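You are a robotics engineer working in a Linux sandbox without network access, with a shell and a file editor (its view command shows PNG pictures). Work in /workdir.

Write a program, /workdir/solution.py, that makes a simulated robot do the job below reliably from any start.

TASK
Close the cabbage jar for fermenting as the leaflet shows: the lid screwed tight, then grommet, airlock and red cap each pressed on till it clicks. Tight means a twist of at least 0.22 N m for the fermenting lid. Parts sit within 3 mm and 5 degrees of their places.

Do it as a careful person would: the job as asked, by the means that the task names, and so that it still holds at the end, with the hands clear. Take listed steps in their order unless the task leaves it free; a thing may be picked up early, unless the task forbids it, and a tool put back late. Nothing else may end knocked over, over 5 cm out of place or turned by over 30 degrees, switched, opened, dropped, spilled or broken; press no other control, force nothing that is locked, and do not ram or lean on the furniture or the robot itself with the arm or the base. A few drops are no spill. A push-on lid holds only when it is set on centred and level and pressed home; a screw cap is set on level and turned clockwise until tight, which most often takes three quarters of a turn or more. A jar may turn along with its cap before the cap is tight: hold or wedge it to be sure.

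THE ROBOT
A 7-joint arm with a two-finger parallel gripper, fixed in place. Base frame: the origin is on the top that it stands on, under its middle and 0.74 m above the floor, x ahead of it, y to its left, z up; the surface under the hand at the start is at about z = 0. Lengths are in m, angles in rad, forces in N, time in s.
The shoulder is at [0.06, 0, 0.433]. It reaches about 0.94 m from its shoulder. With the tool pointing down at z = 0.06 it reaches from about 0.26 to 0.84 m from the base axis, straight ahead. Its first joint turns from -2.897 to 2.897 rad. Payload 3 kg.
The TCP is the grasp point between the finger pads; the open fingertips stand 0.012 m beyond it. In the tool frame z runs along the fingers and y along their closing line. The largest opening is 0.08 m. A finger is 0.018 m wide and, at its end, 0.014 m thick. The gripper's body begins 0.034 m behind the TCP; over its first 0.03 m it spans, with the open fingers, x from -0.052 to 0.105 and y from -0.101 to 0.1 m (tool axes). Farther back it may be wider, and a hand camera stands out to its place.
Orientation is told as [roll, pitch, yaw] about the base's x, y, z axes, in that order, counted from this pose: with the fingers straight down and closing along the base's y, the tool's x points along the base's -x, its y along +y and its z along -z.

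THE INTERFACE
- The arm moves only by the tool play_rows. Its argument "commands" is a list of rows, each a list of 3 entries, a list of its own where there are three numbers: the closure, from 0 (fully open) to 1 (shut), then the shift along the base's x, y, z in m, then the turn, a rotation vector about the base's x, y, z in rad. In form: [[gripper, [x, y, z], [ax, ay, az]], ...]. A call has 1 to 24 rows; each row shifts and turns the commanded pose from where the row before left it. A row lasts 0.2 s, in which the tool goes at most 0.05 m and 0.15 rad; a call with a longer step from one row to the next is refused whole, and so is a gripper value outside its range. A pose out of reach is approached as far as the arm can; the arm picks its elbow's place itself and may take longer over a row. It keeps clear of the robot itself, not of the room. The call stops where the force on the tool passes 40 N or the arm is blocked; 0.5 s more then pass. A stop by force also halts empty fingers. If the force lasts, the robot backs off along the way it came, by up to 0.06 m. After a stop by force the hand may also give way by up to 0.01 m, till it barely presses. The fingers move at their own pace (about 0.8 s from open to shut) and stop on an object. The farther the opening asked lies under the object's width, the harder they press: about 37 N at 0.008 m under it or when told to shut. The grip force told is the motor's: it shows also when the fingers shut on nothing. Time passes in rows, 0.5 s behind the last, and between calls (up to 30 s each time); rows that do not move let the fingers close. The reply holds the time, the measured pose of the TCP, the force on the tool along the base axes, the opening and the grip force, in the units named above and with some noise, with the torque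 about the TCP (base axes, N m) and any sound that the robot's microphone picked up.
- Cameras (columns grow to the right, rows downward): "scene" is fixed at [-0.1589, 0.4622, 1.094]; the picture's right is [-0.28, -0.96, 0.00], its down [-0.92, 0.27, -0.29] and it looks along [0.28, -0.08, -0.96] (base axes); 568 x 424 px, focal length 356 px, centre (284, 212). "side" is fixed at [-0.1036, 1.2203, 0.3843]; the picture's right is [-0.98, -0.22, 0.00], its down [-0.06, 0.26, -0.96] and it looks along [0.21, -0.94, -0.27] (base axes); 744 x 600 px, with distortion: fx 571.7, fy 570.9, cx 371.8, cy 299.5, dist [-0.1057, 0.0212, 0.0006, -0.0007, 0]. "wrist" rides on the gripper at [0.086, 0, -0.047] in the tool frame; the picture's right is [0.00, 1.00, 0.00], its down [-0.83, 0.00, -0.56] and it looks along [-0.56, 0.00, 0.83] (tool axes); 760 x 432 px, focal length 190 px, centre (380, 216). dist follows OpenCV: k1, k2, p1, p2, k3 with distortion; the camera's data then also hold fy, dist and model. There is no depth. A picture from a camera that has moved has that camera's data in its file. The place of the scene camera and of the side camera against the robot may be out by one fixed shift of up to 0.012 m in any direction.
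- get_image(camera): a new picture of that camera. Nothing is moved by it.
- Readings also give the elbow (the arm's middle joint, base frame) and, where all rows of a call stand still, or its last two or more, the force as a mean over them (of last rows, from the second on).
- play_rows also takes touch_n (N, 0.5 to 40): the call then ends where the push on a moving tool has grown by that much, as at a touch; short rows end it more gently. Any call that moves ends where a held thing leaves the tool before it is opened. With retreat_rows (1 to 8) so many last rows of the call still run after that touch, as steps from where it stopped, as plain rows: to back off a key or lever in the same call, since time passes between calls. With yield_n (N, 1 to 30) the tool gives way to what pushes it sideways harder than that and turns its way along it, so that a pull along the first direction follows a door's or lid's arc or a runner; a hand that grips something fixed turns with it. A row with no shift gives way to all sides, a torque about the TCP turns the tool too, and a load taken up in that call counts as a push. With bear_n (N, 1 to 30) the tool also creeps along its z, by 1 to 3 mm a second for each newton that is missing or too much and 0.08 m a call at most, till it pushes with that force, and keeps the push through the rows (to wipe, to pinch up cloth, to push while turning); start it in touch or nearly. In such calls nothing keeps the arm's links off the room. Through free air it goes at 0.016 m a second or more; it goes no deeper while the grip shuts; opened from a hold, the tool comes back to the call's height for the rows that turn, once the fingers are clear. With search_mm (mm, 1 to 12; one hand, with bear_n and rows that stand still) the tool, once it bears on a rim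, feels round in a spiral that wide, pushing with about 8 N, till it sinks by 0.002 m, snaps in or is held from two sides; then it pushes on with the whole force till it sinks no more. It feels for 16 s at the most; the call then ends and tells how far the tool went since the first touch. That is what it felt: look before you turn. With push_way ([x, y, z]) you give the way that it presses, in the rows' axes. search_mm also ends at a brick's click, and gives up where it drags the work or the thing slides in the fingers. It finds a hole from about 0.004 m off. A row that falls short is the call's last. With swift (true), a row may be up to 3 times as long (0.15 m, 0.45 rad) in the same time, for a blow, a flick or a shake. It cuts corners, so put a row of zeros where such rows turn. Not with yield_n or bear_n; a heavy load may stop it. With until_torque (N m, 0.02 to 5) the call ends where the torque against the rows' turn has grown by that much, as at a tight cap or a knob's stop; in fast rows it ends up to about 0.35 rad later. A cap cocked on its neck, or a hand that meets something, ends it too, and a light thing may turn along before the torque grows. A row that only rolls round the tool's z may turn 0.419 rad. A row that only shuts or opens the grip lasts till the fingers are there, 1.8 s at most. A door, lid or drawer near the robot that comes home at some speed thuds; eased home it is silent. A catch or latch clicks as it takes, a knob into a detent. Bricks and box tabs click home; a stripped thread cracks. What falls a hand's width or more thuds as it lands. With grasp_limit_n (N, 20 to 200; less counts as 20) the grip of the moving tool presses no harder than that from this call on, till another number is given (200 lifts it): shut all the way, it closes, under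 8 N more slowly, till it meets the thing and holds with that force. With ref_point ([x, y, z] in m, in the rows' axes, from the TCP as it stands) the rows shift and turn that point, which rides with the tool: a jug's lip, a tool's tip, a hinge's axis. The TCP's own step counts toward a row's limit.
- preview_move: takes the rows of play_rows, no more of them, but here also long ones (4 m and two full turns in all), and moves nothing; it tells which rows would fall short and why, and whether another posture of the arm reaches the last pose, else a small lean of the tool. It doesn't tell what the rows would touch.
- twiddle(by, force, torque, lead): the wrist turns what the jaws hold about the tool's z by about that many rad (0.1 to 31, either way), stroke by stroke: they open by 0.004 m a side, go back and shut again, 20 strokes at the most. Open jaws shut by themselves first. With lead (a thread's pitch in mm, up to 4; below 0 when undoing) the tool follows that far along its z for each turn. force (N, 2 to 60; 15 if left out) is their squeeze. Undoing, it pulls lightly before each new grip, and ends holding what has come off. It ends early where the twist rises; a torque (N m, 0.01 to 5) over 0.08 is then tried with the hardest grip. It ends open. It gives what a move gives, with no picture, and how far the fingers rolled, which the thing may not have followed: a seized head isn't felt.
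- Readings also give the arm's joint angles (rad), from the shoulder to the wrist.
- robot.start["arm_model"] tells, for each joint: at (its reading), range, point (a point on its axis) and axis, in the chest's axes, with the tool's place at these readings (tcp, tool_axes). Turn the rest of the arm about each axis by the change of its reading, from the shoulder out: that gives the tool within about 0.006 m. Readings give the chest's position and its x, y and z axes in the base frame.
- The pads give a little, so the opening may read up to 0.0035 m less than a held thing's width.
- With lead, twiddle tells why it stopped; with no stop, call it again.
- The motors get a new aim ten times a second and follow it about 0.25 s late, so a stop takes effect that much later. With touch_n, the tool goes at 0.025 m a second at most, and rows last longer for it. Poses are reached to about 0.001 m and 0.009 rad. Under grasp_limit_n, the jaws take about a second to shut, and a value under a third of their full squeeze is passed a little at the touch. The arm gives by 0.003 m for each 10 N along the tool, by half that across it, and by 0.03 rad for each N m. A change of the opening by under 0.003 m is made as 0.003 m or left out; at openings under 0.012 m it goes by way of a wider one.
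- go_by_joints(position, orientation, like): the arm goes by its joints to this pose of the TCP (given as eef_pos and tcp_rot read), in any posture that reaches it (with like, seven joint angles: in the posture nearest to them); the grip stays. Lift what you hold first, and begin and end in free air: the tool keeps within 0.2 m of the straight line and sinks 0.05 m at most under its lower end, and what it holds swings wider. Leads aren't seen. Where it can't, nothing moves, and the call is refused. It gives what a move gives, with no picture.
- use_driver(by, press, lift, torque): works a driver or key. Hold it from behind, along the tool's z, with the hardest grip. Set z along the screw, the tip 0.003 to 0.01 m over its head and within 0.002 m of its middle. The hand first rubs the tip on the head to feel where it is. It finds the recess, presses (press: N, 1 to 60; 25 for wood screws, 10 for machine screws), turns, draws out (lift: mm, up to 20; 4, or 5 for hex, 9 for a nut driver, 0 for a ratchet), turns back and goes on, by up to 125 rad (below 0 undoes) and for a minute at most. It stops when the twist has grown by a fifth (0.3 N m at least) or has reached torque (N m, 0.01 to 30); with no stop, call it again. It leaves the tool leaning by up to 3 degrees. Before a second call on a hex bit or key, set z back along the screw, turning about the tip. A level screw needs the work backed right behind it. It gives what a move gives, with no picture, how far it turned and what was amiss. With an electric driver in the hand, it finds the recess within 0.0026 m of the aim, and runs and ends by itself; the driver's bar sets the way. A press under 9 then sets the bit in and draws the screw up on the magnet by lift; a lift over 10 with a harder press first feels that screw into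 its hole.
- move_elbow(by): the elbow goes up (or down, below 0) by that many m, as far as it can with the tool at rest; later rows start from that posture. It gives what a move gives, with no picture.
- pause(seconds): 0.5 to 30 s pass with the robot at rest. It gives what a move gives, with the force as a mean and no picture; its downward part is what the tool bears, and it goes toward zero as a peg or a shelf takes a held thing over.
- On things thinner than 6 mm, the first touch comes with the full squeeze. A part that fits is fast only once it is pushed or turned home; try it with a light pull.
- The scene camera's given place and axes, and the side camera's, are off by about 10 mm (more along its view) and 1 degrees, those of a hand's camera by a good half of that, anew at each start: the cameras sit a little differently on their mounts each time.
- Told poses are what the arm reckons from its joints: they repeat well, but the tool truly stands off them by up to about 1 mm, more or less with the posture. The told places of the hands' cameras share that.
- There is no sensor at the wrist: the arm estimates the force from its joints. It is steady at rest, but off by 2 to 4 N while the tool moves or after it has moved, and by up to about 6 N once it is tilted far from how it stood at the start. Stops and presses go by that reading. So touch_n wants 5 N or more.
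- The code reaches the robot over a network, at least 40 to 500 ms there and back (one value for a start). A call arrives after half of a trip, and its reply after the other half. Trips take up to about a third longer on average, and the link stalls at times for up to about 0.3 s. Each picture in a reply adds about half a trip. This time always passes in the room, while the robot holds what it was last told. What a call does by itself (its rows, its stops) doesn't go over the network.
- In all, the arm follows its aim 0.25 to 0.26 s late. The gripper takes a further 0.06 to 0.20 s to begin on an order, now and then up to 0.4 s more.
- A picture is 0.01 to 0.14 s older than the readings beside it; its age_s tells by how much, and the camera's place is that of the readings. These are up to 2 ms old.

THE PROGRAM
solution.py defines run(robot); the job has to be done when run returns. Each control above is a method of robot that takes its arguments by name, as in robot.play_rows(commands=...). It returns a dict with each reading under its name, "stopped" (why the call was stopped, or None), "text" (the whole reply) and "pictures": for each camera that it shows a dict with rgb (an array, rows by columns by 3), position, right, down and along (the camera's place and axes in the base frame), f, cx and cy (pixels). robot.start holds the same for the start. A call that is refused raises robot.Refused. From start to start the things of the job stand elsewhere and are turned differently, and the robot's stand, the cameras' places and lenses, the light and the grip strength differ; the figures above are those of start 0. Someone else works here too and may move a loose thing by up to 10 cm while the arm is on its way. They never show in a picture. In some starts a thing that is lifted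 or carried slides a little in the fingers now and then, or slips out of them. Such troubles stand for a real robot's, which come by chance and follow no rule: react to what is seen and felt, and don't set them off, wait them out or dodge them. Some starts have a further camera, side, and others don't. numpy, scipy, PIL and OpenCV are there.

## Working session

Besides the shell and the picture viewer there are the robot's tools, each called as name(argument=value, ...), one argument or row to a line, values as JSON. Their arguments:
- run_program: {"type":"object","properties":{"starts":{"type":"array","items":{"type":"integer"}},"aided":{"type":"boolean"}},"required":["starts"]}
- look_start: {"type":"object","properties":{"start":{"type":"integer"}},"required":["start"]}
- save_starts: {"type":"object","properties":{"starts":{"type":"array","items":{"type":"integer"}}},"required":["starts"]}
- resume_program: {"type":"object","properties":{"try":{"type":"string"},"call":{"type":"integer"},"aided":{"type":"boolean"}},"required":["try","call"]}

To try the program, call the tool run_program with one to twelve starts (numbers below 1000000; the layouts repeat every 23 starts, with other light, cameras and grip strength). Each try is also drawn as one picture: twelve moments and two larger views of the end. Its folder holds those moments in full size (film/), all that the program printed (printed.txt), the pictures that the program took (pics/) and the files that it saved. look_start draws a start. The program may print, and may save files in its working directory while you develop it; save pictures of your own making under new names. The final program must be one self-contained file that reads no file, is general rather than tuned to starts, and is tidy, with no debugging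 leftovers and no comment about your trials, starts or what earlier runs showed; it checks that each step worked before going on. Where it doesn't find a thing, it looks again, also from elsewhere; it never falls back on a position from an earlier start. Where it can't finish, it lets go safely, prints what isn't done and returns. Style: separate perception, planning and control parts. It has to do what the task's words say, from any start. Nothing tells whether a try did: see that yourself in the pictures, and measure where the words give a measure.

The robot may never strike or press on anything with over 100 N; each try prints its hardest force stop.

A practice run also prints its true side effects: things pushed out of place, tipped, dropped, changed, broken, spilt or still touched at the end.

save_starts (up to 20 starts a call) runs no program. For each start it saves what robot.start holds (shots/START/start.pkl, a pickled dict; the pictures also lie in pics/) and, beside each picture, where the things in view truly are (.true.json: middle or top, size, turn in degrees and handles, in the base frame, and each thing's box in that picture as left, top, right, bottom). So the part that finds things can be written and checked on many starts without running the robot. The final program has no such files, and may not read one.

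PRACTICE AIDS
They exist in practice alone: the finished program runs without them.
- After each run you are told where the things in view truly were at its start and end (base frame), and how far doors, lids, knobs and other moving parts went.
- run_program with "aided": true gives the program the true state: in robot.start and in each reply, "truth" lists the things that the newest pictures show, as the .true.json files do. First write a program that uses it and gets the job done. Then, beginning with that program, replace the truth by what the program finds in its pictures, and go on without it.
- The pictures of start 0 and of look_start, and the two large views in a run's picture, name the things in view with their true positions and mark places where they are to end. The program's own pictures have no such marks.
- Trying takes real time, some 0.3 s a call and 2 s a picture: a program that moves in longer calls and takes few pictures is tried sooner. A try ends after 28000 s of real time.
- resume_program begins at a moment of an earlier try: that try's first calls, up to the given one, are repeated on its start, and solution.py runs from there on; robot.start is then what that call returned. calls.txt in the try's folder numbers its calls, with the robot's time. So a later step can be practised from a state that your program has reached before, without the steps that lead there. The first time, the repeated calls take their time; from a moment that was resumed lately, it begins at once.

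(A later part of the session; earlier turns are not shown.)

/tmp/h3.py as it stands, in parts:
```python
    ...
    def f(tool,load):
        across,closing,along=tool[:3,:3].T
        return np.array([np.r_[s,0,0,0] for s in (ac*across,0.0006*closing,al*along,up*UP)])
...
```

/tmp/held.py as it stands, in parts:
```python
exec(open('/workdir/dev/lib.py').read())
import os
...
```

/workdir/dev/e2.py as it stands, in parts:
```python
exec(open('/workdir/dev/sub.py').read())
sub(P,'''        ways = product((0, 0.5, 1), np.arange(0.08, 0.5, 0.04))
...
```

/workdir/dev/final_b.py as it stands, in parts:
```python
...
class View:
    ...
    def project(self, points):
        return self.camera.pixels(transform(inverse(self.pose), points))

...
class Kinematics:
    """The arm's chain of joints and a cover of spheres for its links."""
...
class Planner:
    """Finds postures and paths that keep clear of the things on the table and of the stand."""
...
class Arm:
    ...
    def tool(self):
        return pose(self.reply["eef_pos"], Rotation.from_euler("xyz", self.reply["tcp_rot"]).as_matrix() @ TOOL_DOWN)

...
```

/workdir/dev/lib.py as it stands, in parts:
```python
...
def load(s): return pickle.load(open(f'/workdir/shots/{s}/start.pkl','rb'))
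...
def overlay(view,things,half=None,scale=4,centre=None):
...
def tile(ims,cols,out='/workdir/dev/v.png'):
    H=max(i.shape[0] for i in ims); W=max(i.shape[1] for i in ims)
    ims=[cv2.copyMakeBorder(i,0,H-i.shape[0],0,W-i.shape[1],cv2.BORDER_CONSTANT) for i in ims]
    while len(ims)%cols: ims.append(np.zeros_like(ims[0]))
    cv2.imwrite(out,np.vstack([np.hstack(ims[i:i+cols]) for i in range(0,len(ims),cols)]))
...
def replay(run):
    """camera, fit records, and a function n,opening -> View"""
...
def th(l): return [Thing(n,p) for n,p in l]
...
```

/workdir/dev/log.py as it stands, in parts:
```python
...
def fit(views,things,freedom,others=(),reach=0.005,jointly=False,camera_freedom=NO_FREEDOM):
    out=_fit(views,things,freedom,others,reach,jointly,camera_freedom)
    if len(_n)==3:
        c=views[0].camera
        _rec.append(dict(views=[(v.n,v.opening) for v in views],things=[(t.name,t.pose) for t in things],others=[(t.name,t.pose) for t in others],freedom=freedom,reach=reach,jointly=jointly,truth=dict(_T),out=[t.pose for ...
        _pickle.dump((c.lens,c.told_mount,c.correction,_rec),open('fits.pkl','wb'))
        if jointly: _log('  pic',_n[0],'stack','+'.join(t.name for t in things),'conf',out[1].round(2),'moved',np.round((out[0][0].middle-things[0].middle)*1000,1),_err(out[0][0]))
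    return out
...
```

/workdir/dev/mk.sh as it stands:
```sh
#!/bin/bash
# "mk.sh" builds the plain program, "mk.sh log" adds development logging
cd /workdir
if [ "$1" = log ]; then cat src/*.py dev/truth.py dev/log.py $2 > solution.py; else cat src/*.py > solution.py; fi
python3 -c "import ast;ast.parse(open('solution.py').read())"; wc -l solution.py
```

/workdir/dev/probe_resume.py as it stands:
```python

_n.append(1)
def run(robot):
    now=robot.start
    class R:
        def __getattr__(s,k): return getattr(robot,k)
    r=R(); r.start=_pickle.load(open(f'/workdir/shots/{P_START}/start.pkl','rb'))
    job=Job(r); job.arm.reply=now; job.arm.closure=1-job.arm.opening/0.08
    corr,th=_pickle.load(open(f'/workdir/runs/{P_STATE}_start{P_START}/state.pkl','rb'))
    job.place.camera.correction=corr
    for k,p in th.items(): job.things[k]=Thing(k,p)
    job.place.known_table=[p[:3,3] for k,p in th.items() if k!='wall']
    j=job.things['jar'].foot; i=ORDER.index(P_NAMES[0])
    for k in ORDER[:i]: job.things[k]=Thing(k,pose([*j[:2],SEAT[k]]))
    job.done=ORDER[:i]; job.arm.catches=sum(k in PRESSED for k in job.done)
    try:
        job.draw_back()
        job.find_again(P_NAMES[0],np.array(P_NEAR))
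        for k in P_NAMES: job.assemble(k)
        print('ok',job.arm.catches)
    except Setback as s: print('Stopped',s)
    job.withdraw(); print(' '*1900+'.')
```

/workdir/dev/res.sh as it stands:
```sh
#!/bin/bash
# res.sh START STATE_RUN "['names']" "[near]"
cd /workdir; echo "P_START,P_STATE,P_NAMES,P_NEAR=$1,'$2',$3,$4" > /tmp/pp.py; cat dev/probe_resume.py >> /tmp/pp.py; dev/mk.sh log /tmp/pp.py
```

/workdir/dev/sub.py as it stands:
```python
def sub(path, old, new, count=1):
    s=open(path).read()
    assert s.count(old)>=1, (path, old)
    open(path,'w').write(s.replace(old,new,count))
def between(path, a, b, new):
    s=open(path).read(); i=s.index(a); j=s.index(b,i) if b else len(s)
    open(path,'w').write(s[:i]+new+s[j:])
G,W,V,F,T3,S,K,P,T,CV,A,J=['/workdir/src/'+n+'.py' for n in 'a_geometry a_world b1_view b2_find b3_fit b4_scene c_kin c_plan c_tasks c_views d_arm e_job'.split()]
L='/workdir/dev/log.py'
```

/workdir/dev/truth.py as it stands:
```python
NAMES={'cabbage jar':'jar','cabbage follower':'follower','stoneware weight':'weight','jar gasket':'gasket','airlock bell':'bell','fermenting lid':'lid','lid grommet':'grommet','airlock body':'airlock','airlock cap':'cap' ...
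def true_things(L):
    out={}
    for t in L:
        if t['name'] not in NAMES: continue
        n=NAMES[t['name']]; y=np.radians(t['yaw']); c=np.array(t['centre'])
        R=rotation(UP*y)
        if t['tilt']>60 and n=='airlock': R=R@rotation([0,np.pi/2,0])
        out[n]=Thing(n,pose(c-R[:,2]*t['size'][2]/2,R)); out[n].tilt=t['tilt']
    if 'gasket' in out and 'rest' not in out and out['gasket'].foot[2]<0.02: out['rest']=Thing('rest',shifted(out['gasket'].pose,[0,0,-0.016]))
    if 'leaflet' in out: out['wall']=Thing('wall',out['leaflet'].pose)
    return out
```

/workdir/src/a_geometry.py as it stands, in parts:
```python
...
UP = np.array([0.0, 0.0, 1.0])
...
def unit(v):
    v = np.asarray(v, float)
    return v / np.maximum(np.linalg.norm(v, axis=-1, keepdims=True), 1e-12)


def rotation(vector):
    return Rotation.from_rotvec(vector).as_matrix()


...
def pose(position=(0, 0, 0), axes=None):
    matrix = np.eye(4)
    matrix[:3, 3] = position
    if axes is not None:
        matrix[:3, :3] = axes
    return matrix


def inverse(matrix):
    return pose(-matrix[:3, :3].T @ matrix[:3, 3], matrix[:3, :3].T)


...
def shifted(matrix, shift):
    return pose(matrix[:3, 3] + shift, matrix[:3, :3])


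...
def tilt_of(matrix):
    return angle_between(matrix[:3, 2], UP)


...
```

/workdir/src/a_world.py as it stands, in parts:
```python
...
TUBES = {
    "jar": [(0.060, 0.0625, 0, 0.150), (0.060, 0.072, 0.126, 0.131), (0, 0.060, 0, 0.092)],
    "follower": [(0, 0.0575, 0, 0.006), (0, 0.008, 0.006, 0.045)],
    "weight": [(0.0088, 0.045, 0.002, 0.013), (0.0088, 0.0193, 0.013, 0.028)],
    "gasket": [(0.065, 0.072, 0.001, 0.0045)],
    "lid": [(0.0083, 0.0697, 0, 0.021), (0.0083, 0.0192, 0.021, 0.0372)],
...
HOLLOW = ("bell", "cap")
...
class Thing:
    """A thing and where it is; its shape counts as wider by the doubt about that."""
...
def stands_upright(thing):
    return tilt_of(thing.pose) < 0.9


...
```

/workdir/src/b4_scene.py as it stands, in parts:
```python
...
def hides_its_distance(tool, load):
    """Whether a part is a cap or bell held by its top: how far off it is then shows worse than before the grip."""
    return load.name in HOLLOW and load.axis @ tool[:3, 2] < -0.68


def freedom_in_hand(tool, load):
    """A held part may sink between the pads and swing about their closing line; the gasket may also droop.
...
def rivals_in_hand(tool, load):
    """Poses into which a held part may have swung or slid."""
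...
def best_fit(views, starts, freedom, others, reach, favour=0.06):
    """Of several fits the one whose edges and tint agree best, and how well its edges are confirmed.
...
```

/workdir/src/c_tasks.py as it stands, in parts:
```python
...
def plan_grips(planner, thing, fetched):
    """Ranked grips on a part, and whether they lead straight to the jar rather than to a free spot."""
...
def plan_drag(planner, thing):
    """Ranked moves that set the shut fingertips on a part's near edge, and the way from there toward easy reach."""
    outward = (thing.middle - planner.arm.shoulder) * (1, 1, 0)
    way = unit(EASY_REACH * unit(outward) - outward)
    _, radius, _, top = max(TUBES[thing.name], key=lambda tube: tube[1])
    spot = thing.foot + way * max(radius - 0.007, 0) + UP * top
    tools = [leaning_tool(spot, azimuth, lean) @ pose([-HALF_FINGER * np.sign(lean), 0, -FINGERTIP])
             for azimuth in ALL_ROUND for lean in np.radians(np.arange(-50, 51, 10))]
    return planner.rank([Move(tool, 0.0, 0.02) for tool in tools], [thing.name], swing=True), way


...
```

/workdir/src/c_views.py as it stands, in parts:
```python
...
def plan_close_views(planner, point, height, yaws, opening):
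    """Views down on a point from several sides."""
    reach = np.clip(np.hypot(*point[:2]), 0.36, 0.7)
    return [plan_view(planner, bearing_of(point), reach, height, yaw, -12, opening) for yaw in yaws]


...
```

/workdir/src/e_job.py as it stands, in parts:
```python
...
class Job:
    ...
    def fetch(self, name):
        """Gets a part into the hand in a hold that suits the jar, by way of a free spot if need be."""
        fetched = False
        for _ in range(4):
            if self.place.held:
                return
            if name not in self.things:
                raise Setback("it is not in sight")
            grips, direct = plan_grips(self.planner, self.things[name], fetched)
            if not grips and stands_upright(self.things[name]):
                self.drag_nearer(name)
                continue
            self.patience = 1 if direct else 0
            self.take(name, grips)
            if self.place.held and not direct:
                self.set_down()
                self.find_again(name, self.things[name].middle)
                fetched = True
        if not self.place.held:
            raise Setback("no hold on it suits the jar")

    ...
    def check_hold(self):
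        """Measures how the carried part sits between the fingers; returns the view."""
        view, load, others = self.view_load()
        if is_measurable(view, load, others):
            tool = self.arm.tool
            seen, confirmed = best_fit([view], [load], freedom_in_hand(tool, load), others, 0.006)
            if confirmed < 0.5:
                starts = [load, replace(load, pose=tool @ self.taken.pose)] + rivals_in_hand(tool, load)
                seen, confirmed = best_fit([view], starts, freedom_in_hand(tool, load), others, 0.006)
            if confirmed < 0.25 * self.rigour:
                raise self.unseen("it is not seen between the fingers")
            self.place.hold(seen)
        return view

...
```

```bash
cd /workdir && cat src/b4_scene.py; cat /tmp/h8.py
```

```text
WHOLE_TABLE = Grid((0.4, 0), 0.95, 0.004)


def stances_of(name):
    """The ways in which a thing may rest on the table: lists of poses, each with its freedom."""
    if name in BOXES:
        angles = np.radians(np.arange(0, 360 if name == "leaflet" else 180, 5))
        return [([pose(axes=rotation(UP * angle)) for angle in angles], SLIDING_AND_TURNING)]
    on_side = [lying(name, angle) for angle in ALL_ROUND], SLIDING_AND_TURNING
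    standing = [pose()], SLIDING
    return {"airlock": [on_side, ([pose(UP * BLOCK_HOLE_FLOOR)], LEANING)],
            "gasket": [([pose(UP * REST_HEIGHT)], SLIDING), standing]}.get(name, [standing])


def freedom_at_rest(thing):
    steepness = abs(thing.axis[2])
    return SLIDING if steepness > 0.9999 else SLIDING_AND_TURNING if steepness < 0.01 else LEANING / 2


def hides_its_distance(tool, load):
    """Whether a part is a cap or bell held by its top: how far off it is then shows worse than before the grip."""
    return load.name in HOLLOW and load.axis @ tool[:3, 2] < -0.68


def freedom_in_hand(tool, load):
    """A held part may sink between the pads and swing about their closing line; the gasket may also droop.

    The outlines of cap and bell tell too little of a small swing to measure it.
    """
    across, closing, along = tool[:3, :3].T
    turns = [0.06 * closing] * (load.name not in HOLLOW) + [0.1 * across] * (load.name == "gasket")
    shifts = [0.0006 * closing, 0.004 * UP] + [0.001 * across, 0.002 * along] * (not hides_its_distance(tool, load))
    rows = [np.r_[shift, 0, 0, 0] for shift in shifts]
    return np.array(rows + [np.r_[np.cross(turn, load.middle - tool[:3, 3]), turn] for turn in turns])


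def as_gripped(load, tool, opening):
    """A held part as it looks: jaws on its flange make the rubber grommet narrower along their closing line."""
    closing = unit(tool[:3, 1] @ load.pose[:3, :3] * (1, 1, 0))
    narrowing = max(1 - opening / 0.0235, 0) if load.name == "grommet" and tool[:3, 2] @ load.axis < 0 else 0
    return replace(load, squash=np.eye(3) - narrowing * np.outer(closing, closing))


def squared_up(load, tool):
    """A gripped part as the closing pads leave it: if it lay askew to them, they turn it on the table."""
    if not 0.1 < abs(load.axis @ tool[:3, 1]) < 0.8:
        return load
    closing = unit(tool[:3, 1] * (1, 1, 0))
    return turned_about(load, tool[:3, 3], turn_onto(load.axis, load.axis - closing * (load.axis @ closing)))


def rivals_in_hand(tool, load):
    """Poses into which a held part may have swung or slid."""
    across, closing, _ = tool[:3, :3].T
    turns = [angle * closing for angle in (-0.4, -0.2, 0.2, 0.4)]
    slides = [-0.009 * UP]
    if load.name == "gasket":
        turns += [angle * across for angle in (-0.5, -0.35, -0.2, 0.2, 0.35, 0.5)]
    elif not stands_upright(load):
        slides += [way * load.axis for way in (-0.018, -0.009, 0.009, 0.018)]
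    return ([turned_about(load, tool[:3, 3], rotation(turn)) for turn in turns]
            + [replace(load, pose=shifted(load.pose, slide)) for slide in slides])


def end_for_end(thing):
    """A round part turned over, with its top section where that was."""
    _, _, bottom, top = TUBES[thing.name][-1]
    return replace(thing, pose=thing.pose @ pose(UP * (bottom + top), rotation([0, np.pi, 0])))


def rivals_of(thing):
    """Starting poses for a fit: the given one, and those that are easily taken for it."""
    if thing.name == "jar":
        steps = np.vstack([circle(0.011 * ring, 0, 6 * ring) for ring in (1, 2, 3)])
        return [thing] + [replace(thing, pose=shifted(thing.pose, step)) for step in steps]
    if thing.name == "airlock" and tilt_of(thing.pose) > 1:
        return [thing, end_for_end(thing)]
    return [thing]


def facing(view, thing):
    """How squarely a view looks at a round part's top end: 1 from over it, 0 edge on, -1 from under it."""
    return unit(view.eye - transform(thing.pose, UP * length_of(thing.name))) @ thing.axis


def is_measurable(view, thing, others):
    """Whether other things leave enough of a thing in sight; small flat parts must not be seen edge on."""
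    edge_on = thing.name in ("grommet", "cap") and abs(facing(view, thing)) < 0.2
    return in_sight(hull_of(thing), view.eye, others).mean() >= 0.5 and not edge_on


def tint_shown(views, thing, others):
    """How much of a round part's tint the views show where each of its sections should be."""
    likenesses, shares = [view.likeness(LOOKS[thing.name][0]) for view in views], []
    for inner, outer, bottom, top in TUBES[thing.name]:
        points, seen = transform(thing.pose, circle((inner + outer) / 2, (bottom + top) / 2, 36)), []
        for view, likeness in zip(views, likenesses):
            pixels = view.project(points)[None]
            keep = (sample(view.beside_gripper, pixels)[0] > 0) & in_sight(points, view.eye, others)
            seen.extend(sample(likeness, pixels)[0][keep])
        shares.append(np.mean(seen) if seen else 0.5)
    return float(np.mean(shares))


def best_fit(views, starts, freedom, others, reach, favour=0.06):
    """Of several fits the one whose edges and tint agree best, and how well its edges are confirmed.

    The first start is the likeliest, so another has to beat it by the favour.
    """
    fits = []
    for start in starts:
        (thing,), (confirmed,) = fit(views, [start], freedom, others, reach)
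        confirmed = float(np.nan_to_num(confirmed))
        tint = tint_shown(views, thing, others) if len(starts) > 1 and thing.name != "jar" else 0
        sunk = max(-hull_of(thing)[:, 2].min() - 0.003, 0)
        fits.append((confirmed + tint - 50 * sunk + favour * (not fits), thing, confirmed))
    return max(fits, key=lambda entry: entry[0])[1:]


def find(views, name, grid, others, stances=None):
    """The likeliest pose of a thing within a grid, or None if nothing there looks like it."""
    others = [other for other in others if other.name != "wall"]
    covers = [other for other in others if (name, other.name) not in STANDS_ON]
    found, reach = [], max(0.006, 3 * grid.step - 0.004)
    least = 0.27 if name == "jar" else 0.35  # glass shows faint edges
    for poses, freedom in stances or stances_of(name):
        places = locate(views, name, poses, grid, covers, count=3)
        for thing, score in places:
            if score > max(0.15, 0.6 * places[0][1]):
                thing, confirmed = best_fit(views, rivals_of(thing), freedom, others, reach, favour=0)
                found += [(score + confirmed, thing)] * bool(confirmed > least)
    return max(found, key=lambda entry: entry[0])[1] if found else None


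def find_near(views, expected, others):
    """A part that is on the jar about where it is expected, perhaps askew or too high, or None."""
    if expected.name == "bell":
        top = expected.foot + UP * length_of("bell")
        if not shows_blue(views, top + UP * 0.022):
            return expected if shows_blue(views, top + UP * 0.002) else None
        expected = nudged(expected, np.r_[UP * 0.028, 0, 0, 0])
    thing, confirmed = best_fit(views, [expected], LEANING / 2, others, 0.005)
    if confirmed < 0.55 or (expected.name == "gasket" and tint_shown(views, thing, others) < 0.6):
        starts = [thing] + [nudged(expected, np.r_[UP * higher, 0, 0, 0]) for higher in (0.008, 0.016)]
        starts += [nudged(expected, np.r_[UP * 0.012, lean]) for lean in circle(0.2, 0, 6)]
        thing, confirmed = best_fit(views, starts, LEANING * 1.5, others, 0.010)
    tint = tint_shown(views, thing, [])
    return thing if tint > 0.15 and confirmed + 0.2 * tint > 0.38 else None


def bell_aside(view, top):
    """How far the bell's top is from a given point, in a view from right above: it is the largest disc of blue."""
    grid = Grid(top, 0.018, 0.0002)
    blueness = view.from_above(view.tints[..., 2] - view.tints[..., 1], grid, top[2])
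    radius = np.linalg.norm(grid.points(top[2]) - top, axis=-1)
    level = (np.median(blueness[radius < 0.005]) + np.median(blueness[np.abs(radius - 0.014) < 0.001])) / 2
    depth = cv2.distanceTransform(((blueness > level) & (radius < 0.015)).astype(np.uint8), cv2.DIST_L2, 5)
    return grid.points(top[2])[depth >= depth.max() - 1].mean(0) - top


def unevenness(view, thing):
    """How much the light varies from the middle of a part's top end outward: hardly at all if that end is closed."""
    rings = [circle(share * radius_of(thing.name), length_of(thing.name), 24) for share in np.linspace(0.2, 0.7, 11)]
    light = np.log(sample(view.rgb, view.project(transform(thing.pose, rings))).max(2) + 12)
    return np.median(np.ptp(light, axis=0))


def right_way_round(views, thing):
    """A cap or bell, whose two ends have the same outline, with its closed end as its top."""
    seen = max(thing, end_for_end(thing), key=lambda choice: max(facing(view, choice) for view in views))
    is_open = any(unevenness(view, seen) > 0.13 for view in views if facing(view, seen) > 0.6)
    return end_for_end(seen) if is_open else seen


def landings_of(name):
    """Lists of poses about which a part may have come to rest: on the table, or on top of other things."""
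    stances = stances_of(name)[0][0] if name == "airlock" else [pose()]
    landings = [[shifted(stance, UP * lift) for stance in stances] for lift in (0, 0.012, 0.024, 0.036, 0.155, 0.170)]
    return landings + [[pose(UP * BLOCK_HOLE_FLOOR)]] * (name == "airlock")


def tumbles_of(thing):
    """Starting poses for a fit that cover all the ways in which a part may have landed."""
    if thing.name == "airlock":
        return rivals_of(thing) + [nudged(thing, np.r_[0, 0, 0, turn]) for turn in circle(0.4, 0, 4)]
    tilts = (0.4, 0.8) if radius_of(thing.name) > 0.04 else (0.5, 1.1, 1.6, 2.1, np.pi)
    turns = [turn for tilt in tilts for turn in circle(tilt, 0, 1 + int(7.5 * np.sin(tilt)))]
    return [thing] + [nudged(thing, np.r_[0, 0, 0, turn]) for turn in turns]


def levelled(views, thing, confirmed, others):
    """A fitted part as it would stand or lie flat on the table, unless that suits the views clearly less."""
    axis = max((UP, -UP, unit(thing.axis * (1, 1, 0))), key=lambda axis: axis @ thing.axis)
    flat = nudged(thing, np.r_[0, 0, 0, rotation_vector(turn_onto(thing.axis, axis))])
    height = radius_of(thing.name) if axis[2] == 0 else length_of(thing.name) / 2
    flat = nudged(flat, np.r_[0, 0, height - flat.middle[2], 0, 0, 0])
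    (flat,), (flat_confirmed,) = fit(views, [flat], freedom_at_rest(flat), others, 0.004)
    return flat if flat_confirmed > confirmed - 0.08 and abs(height - thing.middle[2]) < 0.005 else thing


def find_fallen(views, name, grid, others):
    """A part in any pose, on the table or on top of other things, or None."""
    others = [other for other in others if other.name not in (name, "wall")]
    covers = [other for other in others if other.name == "leaflet"]
    places = [place for stances in landings_of(name) for place in locate(views, name, stances, grid, covers, 2)]
    places.sort(key=lambda place: -place[1])
    tried = []
    for rough, score in places:
        alike = [other for other in tried if stands_upright(other) == stands_upright(rough)]
        if score > max(0.15, 0.5 * places[0][1]) and all(distance_aside(rough, other) > 0.03 for other in alike):
            tried.append(rough)
            thing, confirmed = best_fit(views, tumbles_of(rough), TUMBLING, others, 0.008, favour=0.03)
            if confirmed > 0.35 and confirmed + score + tint_shown(views, thing, others) > 1.7:
                return levelled(views, thing, confirmed, others)
    return None


def calibrate(views):
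    """Corrects the camera's mount so that all views agree on the plainest parts; tells if they do."""
    (jar, _), = locate(views, "jar", [pose()], WHOLE_TABLE, [])
    located = [locate(views, name, [pose()], WHOLE_TABLE, [jar])[0] for name in ("lid", "follower", "cap", "bell")]
    marks = [thing for thing, score in located if score > 0.3]
    for reach in (0.012, 0.003) if marks else ():
        marks, confirmed = fit(views, marks, SLIDING, [jar], reach, camera_freedom=MOUNT_FREEDOM)
    return bool(marks) and (confirmed > 0.45).sum() >= 2


def sketch_table(views):
    """Rough places of the plainest things, enough to know where to look and what to keep clear of."""
    things = {}
    for name in ("leaflet", "jar", "lid", "follower", "cap", "gasket"):
        (thing, score), = locate(views, name, stances_of(name)[0][0], Grid((0.4, 0), 0.95, 0.008), [])
        if score > 0.25:
            things[name] = replace(thing, doubt=0.02)
    if "leaflet" in things:
        things["wall"] = Thing("wall", things["leaflet"].pose)
    return things


def read_table(views):
    """Everything that the views show of the job, by name."""
    things = {}
    for name in LOOKS:
        if name == "leaflet":
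            grid = Grid((0.4, 0), 0.95, 0.01)
        elif name == "rest" and "gasket" in things:
            grid = Grid(things["gasket"].foot, 0.11, 0.004)
        else:
            grid = WHOLE_TABLE
        thing = find(views, name, grid, things.values())
        if thing:
            things[name] = thing
    if "leaflet" in things:
        things["wall"] = Thing("wall", things["leaflet"].pose)
    return things


exec(open('/tmp/h3.py').read())
for run in sorted(os.listdir('runs')):
    if int(run[:3])<50 or not os.path.exists(f'runs/{run}/fits.pkl'): continue
    rec=pickle.load(open(f'runs/{run}/fits.pkl','rb'))[3]; T=rec[-1]['truth']
    if 'cap' not in T or 'jar' not in T or T['cap']['centre'][2]<0.2: continue
    def hist(k):
        H=[]
        for r in rec:
            t=r['truth']
            if k in t and 'jar' in t and np.hypot(*(np.array(t[k]['centre'])-t['jar']['centre'])[:2])<0.02:
                d=np.round((np.array(t[k]['centre'])-np.array(t['jar']['centre'])*(1,1,0))*1000).astype(int); e=(*map(int,d),t[k]['tilt'])
                if not H or H[-1][1]!=e: H.append((r['views'][0][0],e))
        return H
    b=hist('bell')
    if b and (np.hypot(*b[-1][1][:2])>2.5 or b[-1][1][3]>0): print(run,'bell',b[-5:])
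    w=hist('weight')
    if w and np.hypot(*w[-1][1][:2])>2.1: print(run,'weight',w[:6],'\n     follower',hist('follower')[:6])
```

```bash
cd /workdir && cat /tmp/h3.py; cat > /tmp/r2.py <<'E'
exec(open('/workdir/dev/lib.py').read())
import os
for run in sorted(os.listdir('runs')):
    if run[:3] not in ('092',) or not os.path.exists(f'runs/{run}/fits.pkl'): continue
    cam,rec,view=replay(run); seen=set()
    for r in rec:
        n=r['things'][0][0]
        if n not in HOLLOW or len(r['views'])!=1 or len(r['freedom'])!=2 or r['views'][0][1]>0.045 or n not in r['truth']: continue
        k=r['views'][0][0]
        if k in seen: continue
        seen.add(k)
        v=view(*r['views'][0]); tool=v.pose@inverse(cam.mount); t=th(r['things'])[0]; O=th(r['others'])
        if not hides_its_distance(tool,t): continue
        t=Thing(n,r['out'][0]); R=tool[:3,:3]; out=[]
        for s in (0,-0.004,0.004):
            (f,),(c,)=fit([v],[replace(t,pose=shifted(t.pose,s*R[:,0]))],freedom_in_hand(tool,t),O,0.006)
            out.append('%.2f %s'%(c,np.round((f.middle-r['truth'][n]['centre'])@R*1000,1)))
        print(run,k,n,'lean %.0f'%np.degrees(np.arcsin(tool[2,0])),' | '.join(out))
E
python3 /tmp/r2.py
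```

```text
__name__='x'; exec(open('/tmp/held.py').read())
def dataset(name):
    last={}
    for c in cases(name): last.setdefault(c['run'],[]).append(c)
    D=[]
    for run,cs in last.items():
        if len(cs)<2: continue
        a,b=cs[-2:]
        if b['n']!=a['n']+1: continue
        g=[q for q in a['rec'] if q['things'][0][0]==name and q['views'][0][0]==a['n']-1 and len(q['views'])==1]
        if not g: continue
        g=g[0]
        D.append(dict(run=run,g=g,a=a,b=b,vg=a['view'](*g['views'][0]),va=a['view'](a['n'],a['opening']),vb=a['view'](b['n'],b['opening'])))
    return D
def chain(d,name,free,grip_free=None,stackfree=SLIDING/4,dz=0):
    g,a,b=d['g'],d['a'],d['b']
    t=th(g['things'])[0]; v=d['vg']
    if grip_free is not False:
        (t,),_=fit([v],[as_gripped(t,v.tool,v.opening)],grip_free if grip_free is not None else g['freedom'],th(g['others']),0.006)
    held=inverse(v.tool)@t.pose; prior=held
    st=[replace(s,pose=shifted(s.pose,UP*dz)) for s in th(a['stack']['things'])]
    for c,v in ((a,d['va']),(b,d['vb'])):
        t=as_gripped(Thing(name,v.tool@held),v.tool,v.opening)
        (t,),_=fit([v],[t],free(v.tool,t),th(c['held'][0]['others']),0.006); held=inverse(v.tool)@t.pose
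        st,_=fit([v],st,stackfree,[o for o in th(c['stack']['others']) if o.name!=name]+[t],0.003,jointly=True)
    T=b['stack']['truth']; se=st[0].middle-T[st[0].name]['centre']; se[2]=0
    fw=unit((np.array(T[name]['centre'])-v.eye)*(1,1,0)); A=np.array([fw,np.cross(UP,fw),UP])
    return np.r_[A@(t.middle-T[name]['centre']-se)*1000,A@(Thing(name,v.tool@prior).middle-T[name]['centre']-se)*1000,(A@se)[:2]*1000,np.degrees(np.arcsin(v.tool[:3,2]@fw))]
def report(tag,E):
    E=np.array(E); print('%-40s'%tag,'fit mean',E[:,:3].mean(0).round(2),'sd',E[:,:3].std(0).round(2),'max %.1f'%np.hypot(E[:,0],E[:,1]).max(),'| prior mean',E[:,3:6].mean(0).round(2),'sd',E[:,3:6].std(0).round(2),'| stack sd',E[:,6:8].std(0).round(2),flush=True)
def mk(ac,al,up=0.004):
    def f(tool,load):
        across,closing,along=tool[:3,:3].T
        return np.array([np.r_[s,0,0,0] for s in (ac*across,0.0006*closing,al*along,up*UP)])
    return f
092_start248 48 bell lean -35 0.85 [-0.5  0.3  1. ] | 0.73 [-1.4  0.4  5.4] | 0.72 [ 1.1  0.3 -2.5]
092_start248 50 bell lean -35 0.68 [-1.2  0.2 -0.2] | 0.67 [-3.9  0.2  1.7] | 0.78 [ 1.5 -0.4 -2. ]
092_start248 51 bell lean -35 0.68 [-1.6  0.3  0. ] | 0.68 [-4.3  0.3  1.9] | 0.77 [ 1.1 -0.3 -1.8]
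092_start248 57 cap lean -15 0.84 [ 0.  -0.1  0.1] | 0.52 [-3.2  0.2  3.1] | 0.52 [ 3.4 -1.  -2.2]
092_start248 58 cap lean -15 0.86 [ 0.4 -0.1  0.4] | 0.51 [-2.8  0.1  3.4] | 0.39 [ 3.8 -0.1 -2.1]
092_start249 57 bell lean -0 0.89 [ 0.4 -0.3  0.4] | 0.67 [-3.6  0.2  6.1] | 0.78 [ 4.3 -0.6 -4.9]
092_start249 59 bell lean -0 0.73 [ 0.1 -0.1 -1.1] | 0.36 [-3.9  0.4  0.6] | 0.56 [ 4.  -0.3 -3.7]
092_start249 60 bell lean -0 0.74 [ 0.4 -0.3 -1.3] | 0.50 [-3.6  0.   0.8] | 0.41 [ 4.4 -0.4 -3.5]
092_start249 66 cap lean -0 0.85 [-0.2 -0.3 -0.6] | 0.52 [-4.2 -0.   1.2] | 0.43 [ 3.8 -0.2 -4.2]
092_start249 67 cap lean -0 0.86 [-0.4 -0.5  0.1] | 0.52 [-4.4 -0.3  1.9] | 0.50 [ 3.6 -0.6 -1.9]
092_start250 57 bell lean -8 0.85 [-0.   0.7  0.6] | 0.67 [-3.3  0.5  5.4] | 0.52 [ 3.3  0.7 -4.5]
092_start250 59 bell lean -8 0.78 [ 0.1  0.7 -1. ] | 0.36 [-3.6  0.7  0.7] | 0.44 [ 3.8  0.7 -3.2]
092_start250 60 bell lean -8 0.76 [-0.2  0.5 -0.7] | 0.35 [-4.   0.5  1. ] | 0.55 [ 3.2  0.4 -4.5]
092_start250 67 cap lean -8 0.76 [ 0.4  0.6 -0.3] | 0.45 [-3.4  0.4  1.3] | 0.48 [ 4.1 -0.6 -2.5]
092_start250 68 cap lean -8 0.81 [ 0.7  0.6 -1. ] | 0.44 [-3.1  0.7  0.6] | 0.50 [ 4.4 -0.5 -3.2]
092_start251 48 bell lean 8 0.89 [-0.6 -0.4  0.5] | 0.80 [-5.4 -0.5  6.5] | 0.58 [ 4.1 -0.4 -4.7]
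092_start251 50 bell lean 8 0.78 [-0.6  0.   0.4] | 0.39 [-4.9  0.2  2.3] | 0.31 [ 3.7 -0.  -2. ]
092_start251 51 bell lean 8 0.77 [-0.2 -0.2 -0.4] | 0.46 [-4.4 -0.1  1.5] | 0.44 [ 4.1 -0.8 -2.7]
092_start251 57 cap lean 0 0.86 [-0.4  0.3  0.2] | 0.50 [-4.4  0.2  1.6] | 0.20 [ 3.6  0.1 -2.6]
092_start251 58 cap lean 0 0.84 [-0.5  0.2  0.2] | 0.48 [-4.5  0.2  1.5] | 0.48 [ 3.5  0.  -3. ]
092_start252 52 bell lean -8 0.87 [-1.1 -0.   0.6] | 0.77 [-4.4  0.   6.2] | 0.73 [ 2.1 -0.1 -4.5]
092_start252 54 bell lean -8 0.77 [-0.1  0.9 -0.3] | 0.54 [-3.8  1.1  1.5] | 0.47 [ 3.4  0.8 -4.1]
092_start252 55 bell lean -8 0.76 [-0.8  0.6  0.5] | 0.54 [-4.6  0.8  2.3] | 0.48 [ 2.7  0.9 -3.1]
092_start252 62 cap lean 25 0.80 [-1.4 -0.2  0.8] | 0.26 [-6.3  0.3  2.8] | 0.46 [ 3.6 -0.5 -1.3]
092_start252 63 cap lean 25 0.79 [-1.3  0.2  0.5] | 0.26 [-6.1  0.8  2.4] | 0.31 [ 3.7  0.4 -1.6]
092_start253 57 bell lean 25 0.74 [-0.6  0.5  1.6] | 0.77 [-7.3  0.5  7.3] | 0.22 [ 5.9  0.5 -3.8]
092_start253 59 bell lean 25 0.67 [-1.   0.4  1.2] | 0.45 [-6.4  0.3  4.2] | 0.40 [ 4.1 -0.4 -1.3]
092_start253 60 bell lean 25 0.63 [-0.8  0.5  1.6] | 0.49 [-6.2  0.4  4.6] | 0.31 [ 4.3 -0.3 -0.9]
092_start253 66 cap lean -8 0.80 [0.5 0.4 0.3] | 0.24 [-3.2  0.2  3. ] | 0.55 [ 4.1  1.3 -1.9]
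092_start253 67 cap lean -8 0.82 [ 0.1 -0.1  0.2] | 0.37 [-3.5 -0.2  3.1] | 0.50 [ 3.8  0.5 -2. ]
092_start254 57 bell lean 0 0.85 [-1.3  0.4  0.6] | 0.67 [-5.3  0.5  5.2] | 0.65 [ 2.7  0.4 -4.5]
092_start254 59 bell lean -0 0.78 [-1.5  1.5 -0. ] | 0.44 [-5.5  1.8  1.8] | 0.49 [ 2.5  1.5 -2. ]
092_start254 60 bell lean -0 0.78 [-0.7  1.4 -0. ] | 0.49 [-4.7  1.5  1.8] | 0.42 [ 3.3  1.5 -2. ]
092_start254 66 cap lean 0 0.87 [-0.2 -0.1 -0.3] | 0.53 [-4.2  0.   1. ] | 0.48 [ 3.8  0.7 -2.6]
092_start254 67 cap lean 0 0.86 [-0.4  0.6 -0.2] | 0.53 [-4.4  0.8  1.1] | 0.54 [ 3.6  1.5 -2.4]
092_start256 66 bell lean -0 0.86 [-0.3 -0.5  0.8] | 0.82 [-4.3 -0.4  7.6] | 0.56 [ 3.7 -0.5 -4.9]
092_start256 68 bell lean -0 0.75 [0.7 1.1 0.6] | 0.29 [-3.3  1.2  2.9] | 0.61 [ 4.7  0.9 -1.8]
092_start256 69 bell lean -0 0.65 [ 0.6 -0.   0.1] | 0.36 [-3.4 -0.1  2.4] | 0.44 [ 4.6  0.1 -2.3]
092_start256 75 cap lean 0 0.78 [0.6 0.6 0. ] | 0.43 [-3.4  0.7  2.1] | 0.36 [ 4.6  1.1 -2.7]
092_start256 76 cap lean 0 0.80 [0.5 0.1 0.2] | 0.44 [-3.5  0.2  2.3] | 0.40 [ 4.5  0.1 -2.1]
092_start257 66 bell lean 0 0.84 [-0.2  2.   0.7] | 0.83 [-4.2  2.3  5.8] | 0.50 [ 3.8  1.9 -4.2]
092_start257 68 bell lean -0 0.75 [-0.1 -0.5 -0.4] | 0.32 [-4.1 -0.3  2.5] | 0.41 [ 3.9 -0.8 -2. ]
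092_start257 69 bell lean -0 0.73 [ 0.2 -1.  -0.5] | 0.46 [-3.8 -0.7  1.3] | 0.34 [ 4.1 -0.9 -2.2]
092_start257 76 cap lean -0 0.74 [-0.7  0.6 -0. ] | 0.46 [-4.7  0.9  3.1] | 0.34 [ 3.2  1.  -2.1]
092_start257 77 cap lean -0 0.74 [-1.4  1.  -0.4] | 0.51 [-5.4  1.1  2.9] | 0.42 [ 2.5  1.7 -2.6]
092_start258 57 bell lean 0 0.83 [ 0.7 -0.3  0.7] | 0.77 [-3.3 -0.5  6.3] | 0.54 [ 4.7 -0.3 -4.9]
092_start258 59 bell lean -0 0.71 [0.2 0.2 1.3] | 0.33 [-3.8  0.7  3. ] | 0.37 [ 4.2  0.2 -0.8]
092_start258 60 bell lean -0 0.72 [-0.  -0.2  0.8] | 0.46 [-4.  -0.2  2.6] | 0.31 [ 4.  -0.3 -1.1]
092_start258 66 cap lean 0 0.68 [ 0.8  0.9 -0.5] | 0.53 [-3.2  0.4  2.9] | 0.24 [ 4.8  1.6 -3.5]
092_start258 67 cap lean 0 0.71 [ 1.4  1.2 -0.2] | 0.50 [-2.6  0.8  3.3] | 0.32 [ 5.4  1.5 -1.9]
092_start259 48 bell lean 25 0.86 [0.5 0.3 1.3] | 0.73 [-6.2  0.4  7.3] | 0.29 [ 7.3  0.3 -4.5]
092_start259 58 bell lean 25 0.83 [0.1 0.6 1.8] | 0.65 [-5.   0.7  4.2] | 0.28 [ 6.5  0.7 -3.4]
092_start259 60 bell lean 25 0.82 [0.5 0.7 0.4] | 0.47 [-5.   0.5  3.5] | 0.41 [ 5.6  0.  -2.1]
092_start259 61 bell lean 25 0.84 [0.1 0.1 1.5] | 0.47 [-5.4 -0.2  4.6] | 0.41 [ 5.4  1.  -1.2]
092_start259 67 cap lean 0 0.45 [ 3.4  0.3 -2.2] | 0.84 [-0.6  0.2  0.7] | 0.31 [ 7.4  0.  -5.2]
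092_start259 68 cap lean 0 0.63 [ 3.6  1.7 -2.4] | 0.87 [-0.4  0.5  0.3] | 0.47 [ 7.7  1.6 -6.6]
092_start259 71 cap lean -0 0.52 [ 3.2  1.8 -2.1] | 0.90 [-0.8  0.5  0.3] | 0.36 [ 7.2  1.9 -5.5]
092_start259 72 cap lean -0 0.57 [ 3.3  1.7 -2.2] | 0.84 [-0.7  0.3  0.2] | 0.38 [ 7.3  2.2 -5.4]
092_start259 73 cap lean 0 0.50 [ 3.   2.  -2.3] | 0.87 [-1.   0.8  0.2] | 0.28 [ 7.   2.3 -6.1]
092_start259 84 cap lean 0 0.77 [ 0.9  0.5 -0.3] | 0.58 [-3.1  0.   2.9] | 0.44 [ 4.9  0.9 -4.2]
092_start259 85 cap lean 0 0.75 [ 0.8  0.1 -1.4] | 0.57 [-3.2 -0.3  1.9] | 0.45 [ 4.8  0.6 -5. ]
```

```bash
cd /workdir && python3 - <<'E'
exec(open('/workdir/dev/sub.py').read())
sub(S,'''    elif not stands_upright(load):
        slides +=''','''    elif hides_its_distance(tool, load):
        slides += [way * across for way in (-0.006, -0.003, 0.003, 0.006)]
    elif not stands_upright(load):
        slides +=''')
sub(J,'''            if confirmed < 0.5:
                starts = [load, replace''','''            if confirmed < (0.65 if hides_its_distance(tool, load) else 0.5):
                starts = [load, replace''')
E
cat > /tmp/r3.py <<'E'
exec(open('/workdir/dev/lib.py').read())
import os
N=0
for run in sorted(os.listdir('runs')):
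    if int(run[:3])<50 or not os.path.exists(f'runs/{run}/fits.pkl'): continue
    try: cam,rec,view=replay(run)
    except Exception: continue
    seen=set()
    for r in rec:
        n=r['things'][0][0]
        if n not in HOLLOW or len(r['views'])!=1 or r['views'][0][1]>0.045 or n not in r['truth'] or r['truth'][n]['centre'][2]<0.05: continue
        k=r['views'][0][0]
        if k in seen: continue
        seen.add(k)
        try: v=view(*r['views'][0])
        except Exception: continue
        tool=v.pose@inverse(cam.mount); t=th(r['things'])[0]; O=th(r['others'])
        if not hides_its_distance(tool,t) or np.linalg.norm(t.middle-tool[:3,3])>0.04: continue
        R=tool[:3,:3]; N+=1
        f,c=best_fit([v],[t],freedom_in_hand(tool,t),O,0.006)
        if c<0.65:
            g,d=best_fit([v],[t]+rivals_in_hand(tool,t),freedom_in_hand(tool,t),O,0.006)
            e=lambda f:np.round((f.middle-r['truth'][n]['centre'])@R*1000,1)
            print(run,k,n,'lean %.0f'%np.degrees(np.arcsin(tool[2,0])),'%.2f'%c,e(f),'tilt',r['truth'][n]['tilt'],*(('-> %.2f'%d,e(g),'%.0f'%np.degrees(tilt_of(g.pose))) if d!=c else ()),flush=True)
print(N)
E
python3 /tmp/r3.py
```

```text
056_start1 158 cap lean 55 0.55 [-0.1  0.8  0. ] tilt 90
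056_start1 178 cap lean -35 0.61 [-0.4  0.3 -0. ] tilt 0 -> 0.91 [ 3.7  0.2 -2.8] 0
056_start1 183 cap lean -35 0.59 [ 4.  -0.3 -4.6] tilt 10 -> 0.76 [ 7.7 -0.3 -7.9] 0
056_start13 134 cap lean -35 0.50 [ 0.4 -1.  -0.9] tilt 1 -> 0.87 [ 4.3 -1.7 -3.8] 0
056_start13 138 cap lean -35 0.52 [ 4.1 -2.5 -5.7] tilt 8 -> 0.69 [ 7.7 -2.3 -9. ] 0
058_start46 88 cap lean 0 0.52 [-1.3 -0.2  0.8] tilt 0 -> 0.66 [ 1.8  0.4 -1.8] 0
058_start52 59 bell lean -25 0.64 [-0.7  0.5  0.9] tilt 0
058_start52 65 cap lean -0 0.63 [-1.8 -1.   0.3] tilt 0
060_start48 101 cap lean 0 0.56 [-1.1 -0.6  1. ] tilt 0 -> 0.64 [ 1.9 -1.3 -1.4] 0
060_start65 65 cap lean -0 0.61 [ 1.1 -0.8 -0.1] tilt 0 -> 0.72 [-1.9 -0.4  1.8] 0
060_start82 72 cap lean -15 0.50 [-1.6  1.2  1.1] tilt 0 -> 0.89 [ 0.9  0.9 -1. ] 0
062_start101 85 cap lean -0 0.64 [1.  0.7 0.4] tilt 0
062_start70 95 bell lean -0 0.59 [ 0.3 -0.   1. ] tilt 0
067_start70 16 cap lean 0 0.18 [ 0.2 -0.1  1.2] tilt 0 -> 0.80 [ 0.2 -0.2 13.7] 0
074_start200 91 cap lean 8 0.48 [ 1.8  0.9 -1.5] tilt 0 -> 0.86 [-1.5  0.1  0.6] 0
074_start208 65 cap lean 0 0.57 [-0.3  0.3  0.4] tilt 0
078_start202 56 cap lean -15 0.62 [ 2.  -0.7 -0.4] tilt 0 -> 0.73 [-0.5  0.2  1.4] 0
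078_start206 63 cap lean 25 0.50 [0.8 1.5 0.3] tilt 0
080_start202 15 bell lean 33 0.41 [ 6.1 -0.5 -3.1] tilt 16 -> 0.57 [12.3 -1.3 -3.4] 23
080_start202 16 bell lean 22 0.55 [ 4.3 -1.3  0.4] tilt 4
081_start213 59 bell lean -25 0.63 [0.3 1.2 1.2] tilt 0 -> 0.83 [ 2.2  1.4 -1.2] 0
081_start220 58 bell lean -8 0.60 [ 0.8  0.6 -0.7] tilt 5 -> 0.86 [-1.9  0.4  1.2] 0
085_start214 75 cap lean -0 0.59 [-0.4  0.7  1. ] tilt 0 -> 0.84 [ 2.6  1.1 -1.4] 0
087_start224 77 bell lean -25 0.64 [0.5 0.7 0.4] tilt 0 -> 0.75 [ 2.3  0.7 -2.3] 0
087_start225 50 bell lean 35 0.63 [ 0.5 -0.4 -0.9] tilt 0
087_start230 65 cap lean -8 0.54 [-1.  -0.5 -0.9] tilt 1 -> 0.72 [ 1.8 -1.1 -2. ] 0
087_start232 69 bell lean -15 0.52 [-0.8 -1.   0. ] tilt 0 -> 0.80 [ 1.8 -1.1 -1.3] 0
087_start232 75 cap lean -0 0.58 [-0.1  0.5  0.8] tilt 0
087_start233 80 bell lean -0 0.65 [ 2.6  1.2 -0.6] tilt 0
092_start253 60 bell lean 25 0.63 [-0.8  0.5  1.6] tilt 1 -> 0.70 [-4.9  0.4  3.9] 0
092_start259 67 cap lean 0 0.35 [ 3.4  0.  -2. ] tilt 0 -> 0.89 [ 0.4  0.2 -0.1] 0
092_start259 68 cap lean 0 0.52 [ 3.6  1.4 -2.5] tilt 0 -> 0.87 [ 0.6  0.6 -0.4] 0
092_start259 71 cap lean -0 0.52 [ 3.2  1.7 -2.1] tilt 0 -> 0.89 [ 0.2  0.6 -0.4] 0
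092_start259 72 cap lean -0 0.56 [ 3.3  1.7 -2.2] tilt 0 -> 0.87 [ 0.3  0.5 -0.5] 0
092_start259 73 cap lean 0 0.50 [ 3.   2.  -2.3] tilt 0 -> 0.87 [ 0.   0.9 -0.6] 0
298
```

```bash
cd /workdir && python3 - <<'E'
exec(open('/workdir/dev/sub.py').read())
sub(S,'''    elif hides_its_distance(tool, load):
        slides += [way * across for way in (-0.006, -0.003, 0.003, 0.006)]
    elif not stands_upright(load):
        slides +=''','''    elif not stands_upright(load):
        slides +=''')
sub(J,'''            if confirmed < (0.65 if hides_its_distance(tool, load) else 0.5):
''','''            if confirmed < 0.5:
''')
E
python3 - <<'E'
exec(open('/workdir/dev/lib.py').read())
from PIL import Image
cam,rec,view=replay('092_start255')
ims=[]
for n in (57,58,59):
    v=view(n,0.08); c=v.project(np.array([0.893,-0.283,0.018])); print(v.eye,c)
    ims.append(overlay(v,[],half=45,scale=4,centre=np.array([0.893,-0.283,0.018])))
tile(ims,3)
print(rec[-1]['truth'].get('airlock'))
E
```

```text
[ 0.67412126 -0.12921362  0.14139574] [656.78694706 294.00283372]
[ 0.59118574 -0.1896831   0.14100039] [380.80305808 415.90421766]
[ 0.63641877 -0.28085681  0.141797  ] [101.67292435 291.70692833]
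{'name': 'airlock body', 'centre': [0.893, -0.283, 0.018], 'size': [0.036, 0.036, 0.078], 'yaw': 81.0, 'tilt': 90, 'foot_top_z': [-0.004, 0.04]}
```

View /workdir/dev/v.png

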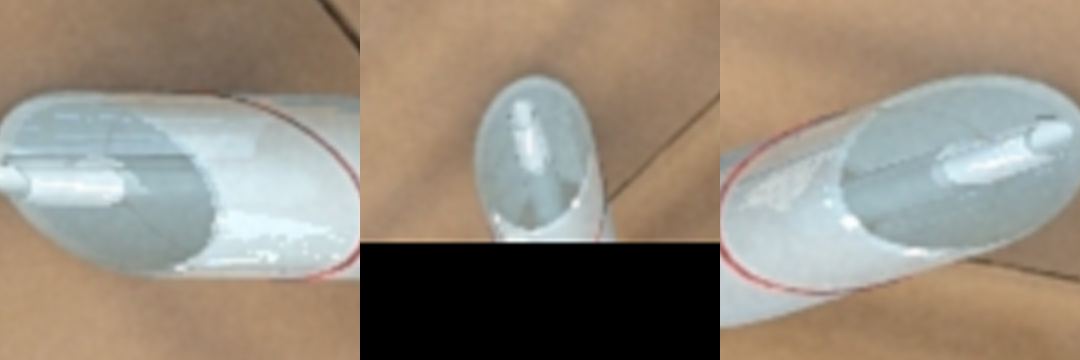

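```bash
cd /workdir && python3 - <<'E'
exec(open('/workdir/dev/sub.py').read())
sub(T,'''    _, radius, _, top = max(TUBES[thing.name], key=lambda tube: tube[1])
    spot = thing.foot + way * max(radius - 0.007, 0) + UP * top
''','''    _, radius, bottom, top = max(TUBES[thing.name], key=lambda tube: tube[1])
    if stands_upright(thing):
        spot = thing.foot + way * max(radius - 0.007, 0) + UP * top
    else:
        spot = thing.foot + thing.axis * (top - 0.005 if thing.axis @ way > 0 else bottom + 0.005) + UP * radius
''')
sub(J,'''            if not grips and stands_upright(self.things[name]):
''','''            if not grips:
''')
sub(CV,'0.36, 0.7)','0.36, 0.78)')
E
cat > /tmp/r1.py <<'E'
exec(open('/workdir/dev/lib.py').read())
S=load(255); corr,T=pickle.load(open('/workdir/runs/092_start255/state.pkl','rb'))
T={k:Thing(k,p) for k,p in T.items()}
K=Kinematics(S); P=Planner(K,T)
for yaw in (-9,-45,-90,-135,171):
  for r in (0.88,0.9,0.92,0.937,0.95):
    c=unit(np.array([0.893,-0.283,0]))*r+UP*0.0178; R=rotation(UP*np.radians(yaw))@rotation([0,np.pi/2,0])
    T['airlock']=a=Thing('airlock',pose(c-R[:,2]*0.039,R))
    g,d=plan_grips(P,a,False); m,w=plan_drag(P,a)
    print(yaw,r,'grips',len(g),g and round(g[0].cost,1),'drag',len(m),m and round(m[0].cost,1))
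for st in plan_close_views(P,a.middle,0.086,(-80,0,80),0.08): print(st[0].tool[:3,3].round(3),st[0].cost)
E
python3 /tmp/r1.py
```

```text
-9 0.88 grips 84 0.1 drag 386 0.0
-9 0.9 grips 28 0.9 drag 281 0.0
-9 0.92 grips 0 [] drag 163 0.4
-9 0.937 grips 0 [] drag 5 2.9
-9 0.95 grips 0 [] drag 0 []
-45 0.88 grips 72 0.3 drag 340 0.0
-45 0.9 grips 23 1.2 drag 246 0.0
-45 0.92 grips 0 [] drag 144 0.5
-45 0.937 grips 0 [] drag 0 []
-45 0.95 grips 0 [] drag 0 []
-90 0.88 grips 40 0.6 drag 319 0.0
-90 0.9 grips 7 1.3 drag 178 0.1
-90 0.92 grips 0 [] drag 80 1.2
-90 0.937 grips 0 [] drag 0 []
-90 0.95 grips 0 [] drag 0 []
-135 0.88 grips 54 0.6 drag 354 0.0
-135 0.9 grips 13 0.9 drag 275 0.0
-135 0.92 grips 3 2.4 drag 160 0.4
-135 0.937 grips 0 [] drag 0 []
-135 0.95 grips 0 [] drag 0 []
171 0.88 grips 16 0.2 drag 566 0.0
171 0.9 grips 14 0.2 drag 340 0.0
171 0.92 grips 4 1.2 drag 249 0.0
171 0.937 grips 0 [] drag 163 0.3
171 0.95 grips 0 [] drag 70 1.5
[ 0.744 -0.236  0.086] 0.04723346675764415
[ 0.744 -0.236  0.086] 0.000955817149209635
[ 0.744 -0.236  0.086] 0.04846507870018758
```

```bash
cd /workdir && dev/res.sh 255 092 "['airlock','bell','cap']" "[0.843,-0.318,0.018]"
```

```text
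2285 solution.py
```

resume_program(
  try="092_start255",
  call=331,
  aided=true,
)

```text
start 255: the program ran to its end; ended at 1065 s after 291 calls; force stops 0; side effects: none; picture: runs/094_start255/film.png
truly, at the start (base frame, m): cabbage jar middle [0.416, -0.09, 0.075], turned 156.0 degrees; cabbage follower middle [0.578, 0.126, 0.023], turned 92.0 degrees; stoneware weight middle [0.196, 0.075, 0.014], turned -142.0 degrees; jar gasket middle [0.34, 0.185, 0.018], turned -61.0 degrees; airlock bell middle [0.699, -0.471, 0.018], turned 60.0 degrees; fermenting lid middle [0.714, -0.143, 0.019], turned -30.0 degrees; lid grommet middle [0.67, -0.371, 0.009], turned 143.0 degrees; airlock body middle [0.829, -0.305, 0.018], turned -45.0 degrees; airlock cap middle [0.621, -0.052, 0.006], turned -153.0 degrees; airlock block middle [0.615, -0.247, 0.012], turned -45.0 degrees
truly, at the end (base frame, m): cabbage jar middle [0.416, -0.089, 0.075], turned 154.0 degrees; cabbage follower middle [0.416, -0.089, 0.115], turned -161.0 degrees; stoneware weight middle [0.416, -0.089, 0.111], turned -41.0 degrees; jar gasket middle [0.416, -0.088, 0.132], turned -163.0 degrees; airlock bell middle [0.699, -0.471, 0.018], turned 60.0 degrees; fermenting lid middle [0.416, -0.089, 0.153], turned 28.0 degrees; lid grommet middle [0.416, -0.089, 0.171], turned 43.0 degrees; airlock body middle [0.893, -0.283, 0.018], turned 81.0 degrees; airlock cap middle [0.621, -0.052, 0.006], turned -153.0 degrees
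met conf [0.74 0.77] moved [0.2 0.1 0. ] err [ 0.  -0.2 -0.4] tilt 0/0
find_again airlock t 1012.2 [ 0.4156 -0.0892  0.3006]
  pic 59 fallen airlock (array([ 0.894, -0.283,  0.018]), 'err [ 1.4  0.1 -0.2] tilt 90/90')
  pic 62 fallen airlock (array([ 0.912, -0.285,  0.018]), 'err [18.7 -2.1 -0.2] tilt 90/90')
drag_nearer airlock t 1048.5 [ 0.744 -0.235  0.086]
airlock: the arm finds no way there
Stopped the airlock did not get to its place
withdraw t 1048.5 [ 0.744 -0.235  0.086]
FINAL follower 0.0/0 weight 0.0/0 gasket 1.0/0 lid 0.0/0 grommet 0.0/0 airlock 514.9/90 bell 475.4/0 cap 208.3/0
                                                                                                                                                                                                                                                                                                                                                                                                                                                                                                                                                                                                                                                                                                                                                                                                                                                                                                                                                                                                                                                                                                                                                                                                                                                                                                                                                                                                                                                                                                                                                                                                                                                                                                                                                                                                                                                                          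                                                                                                  .
```

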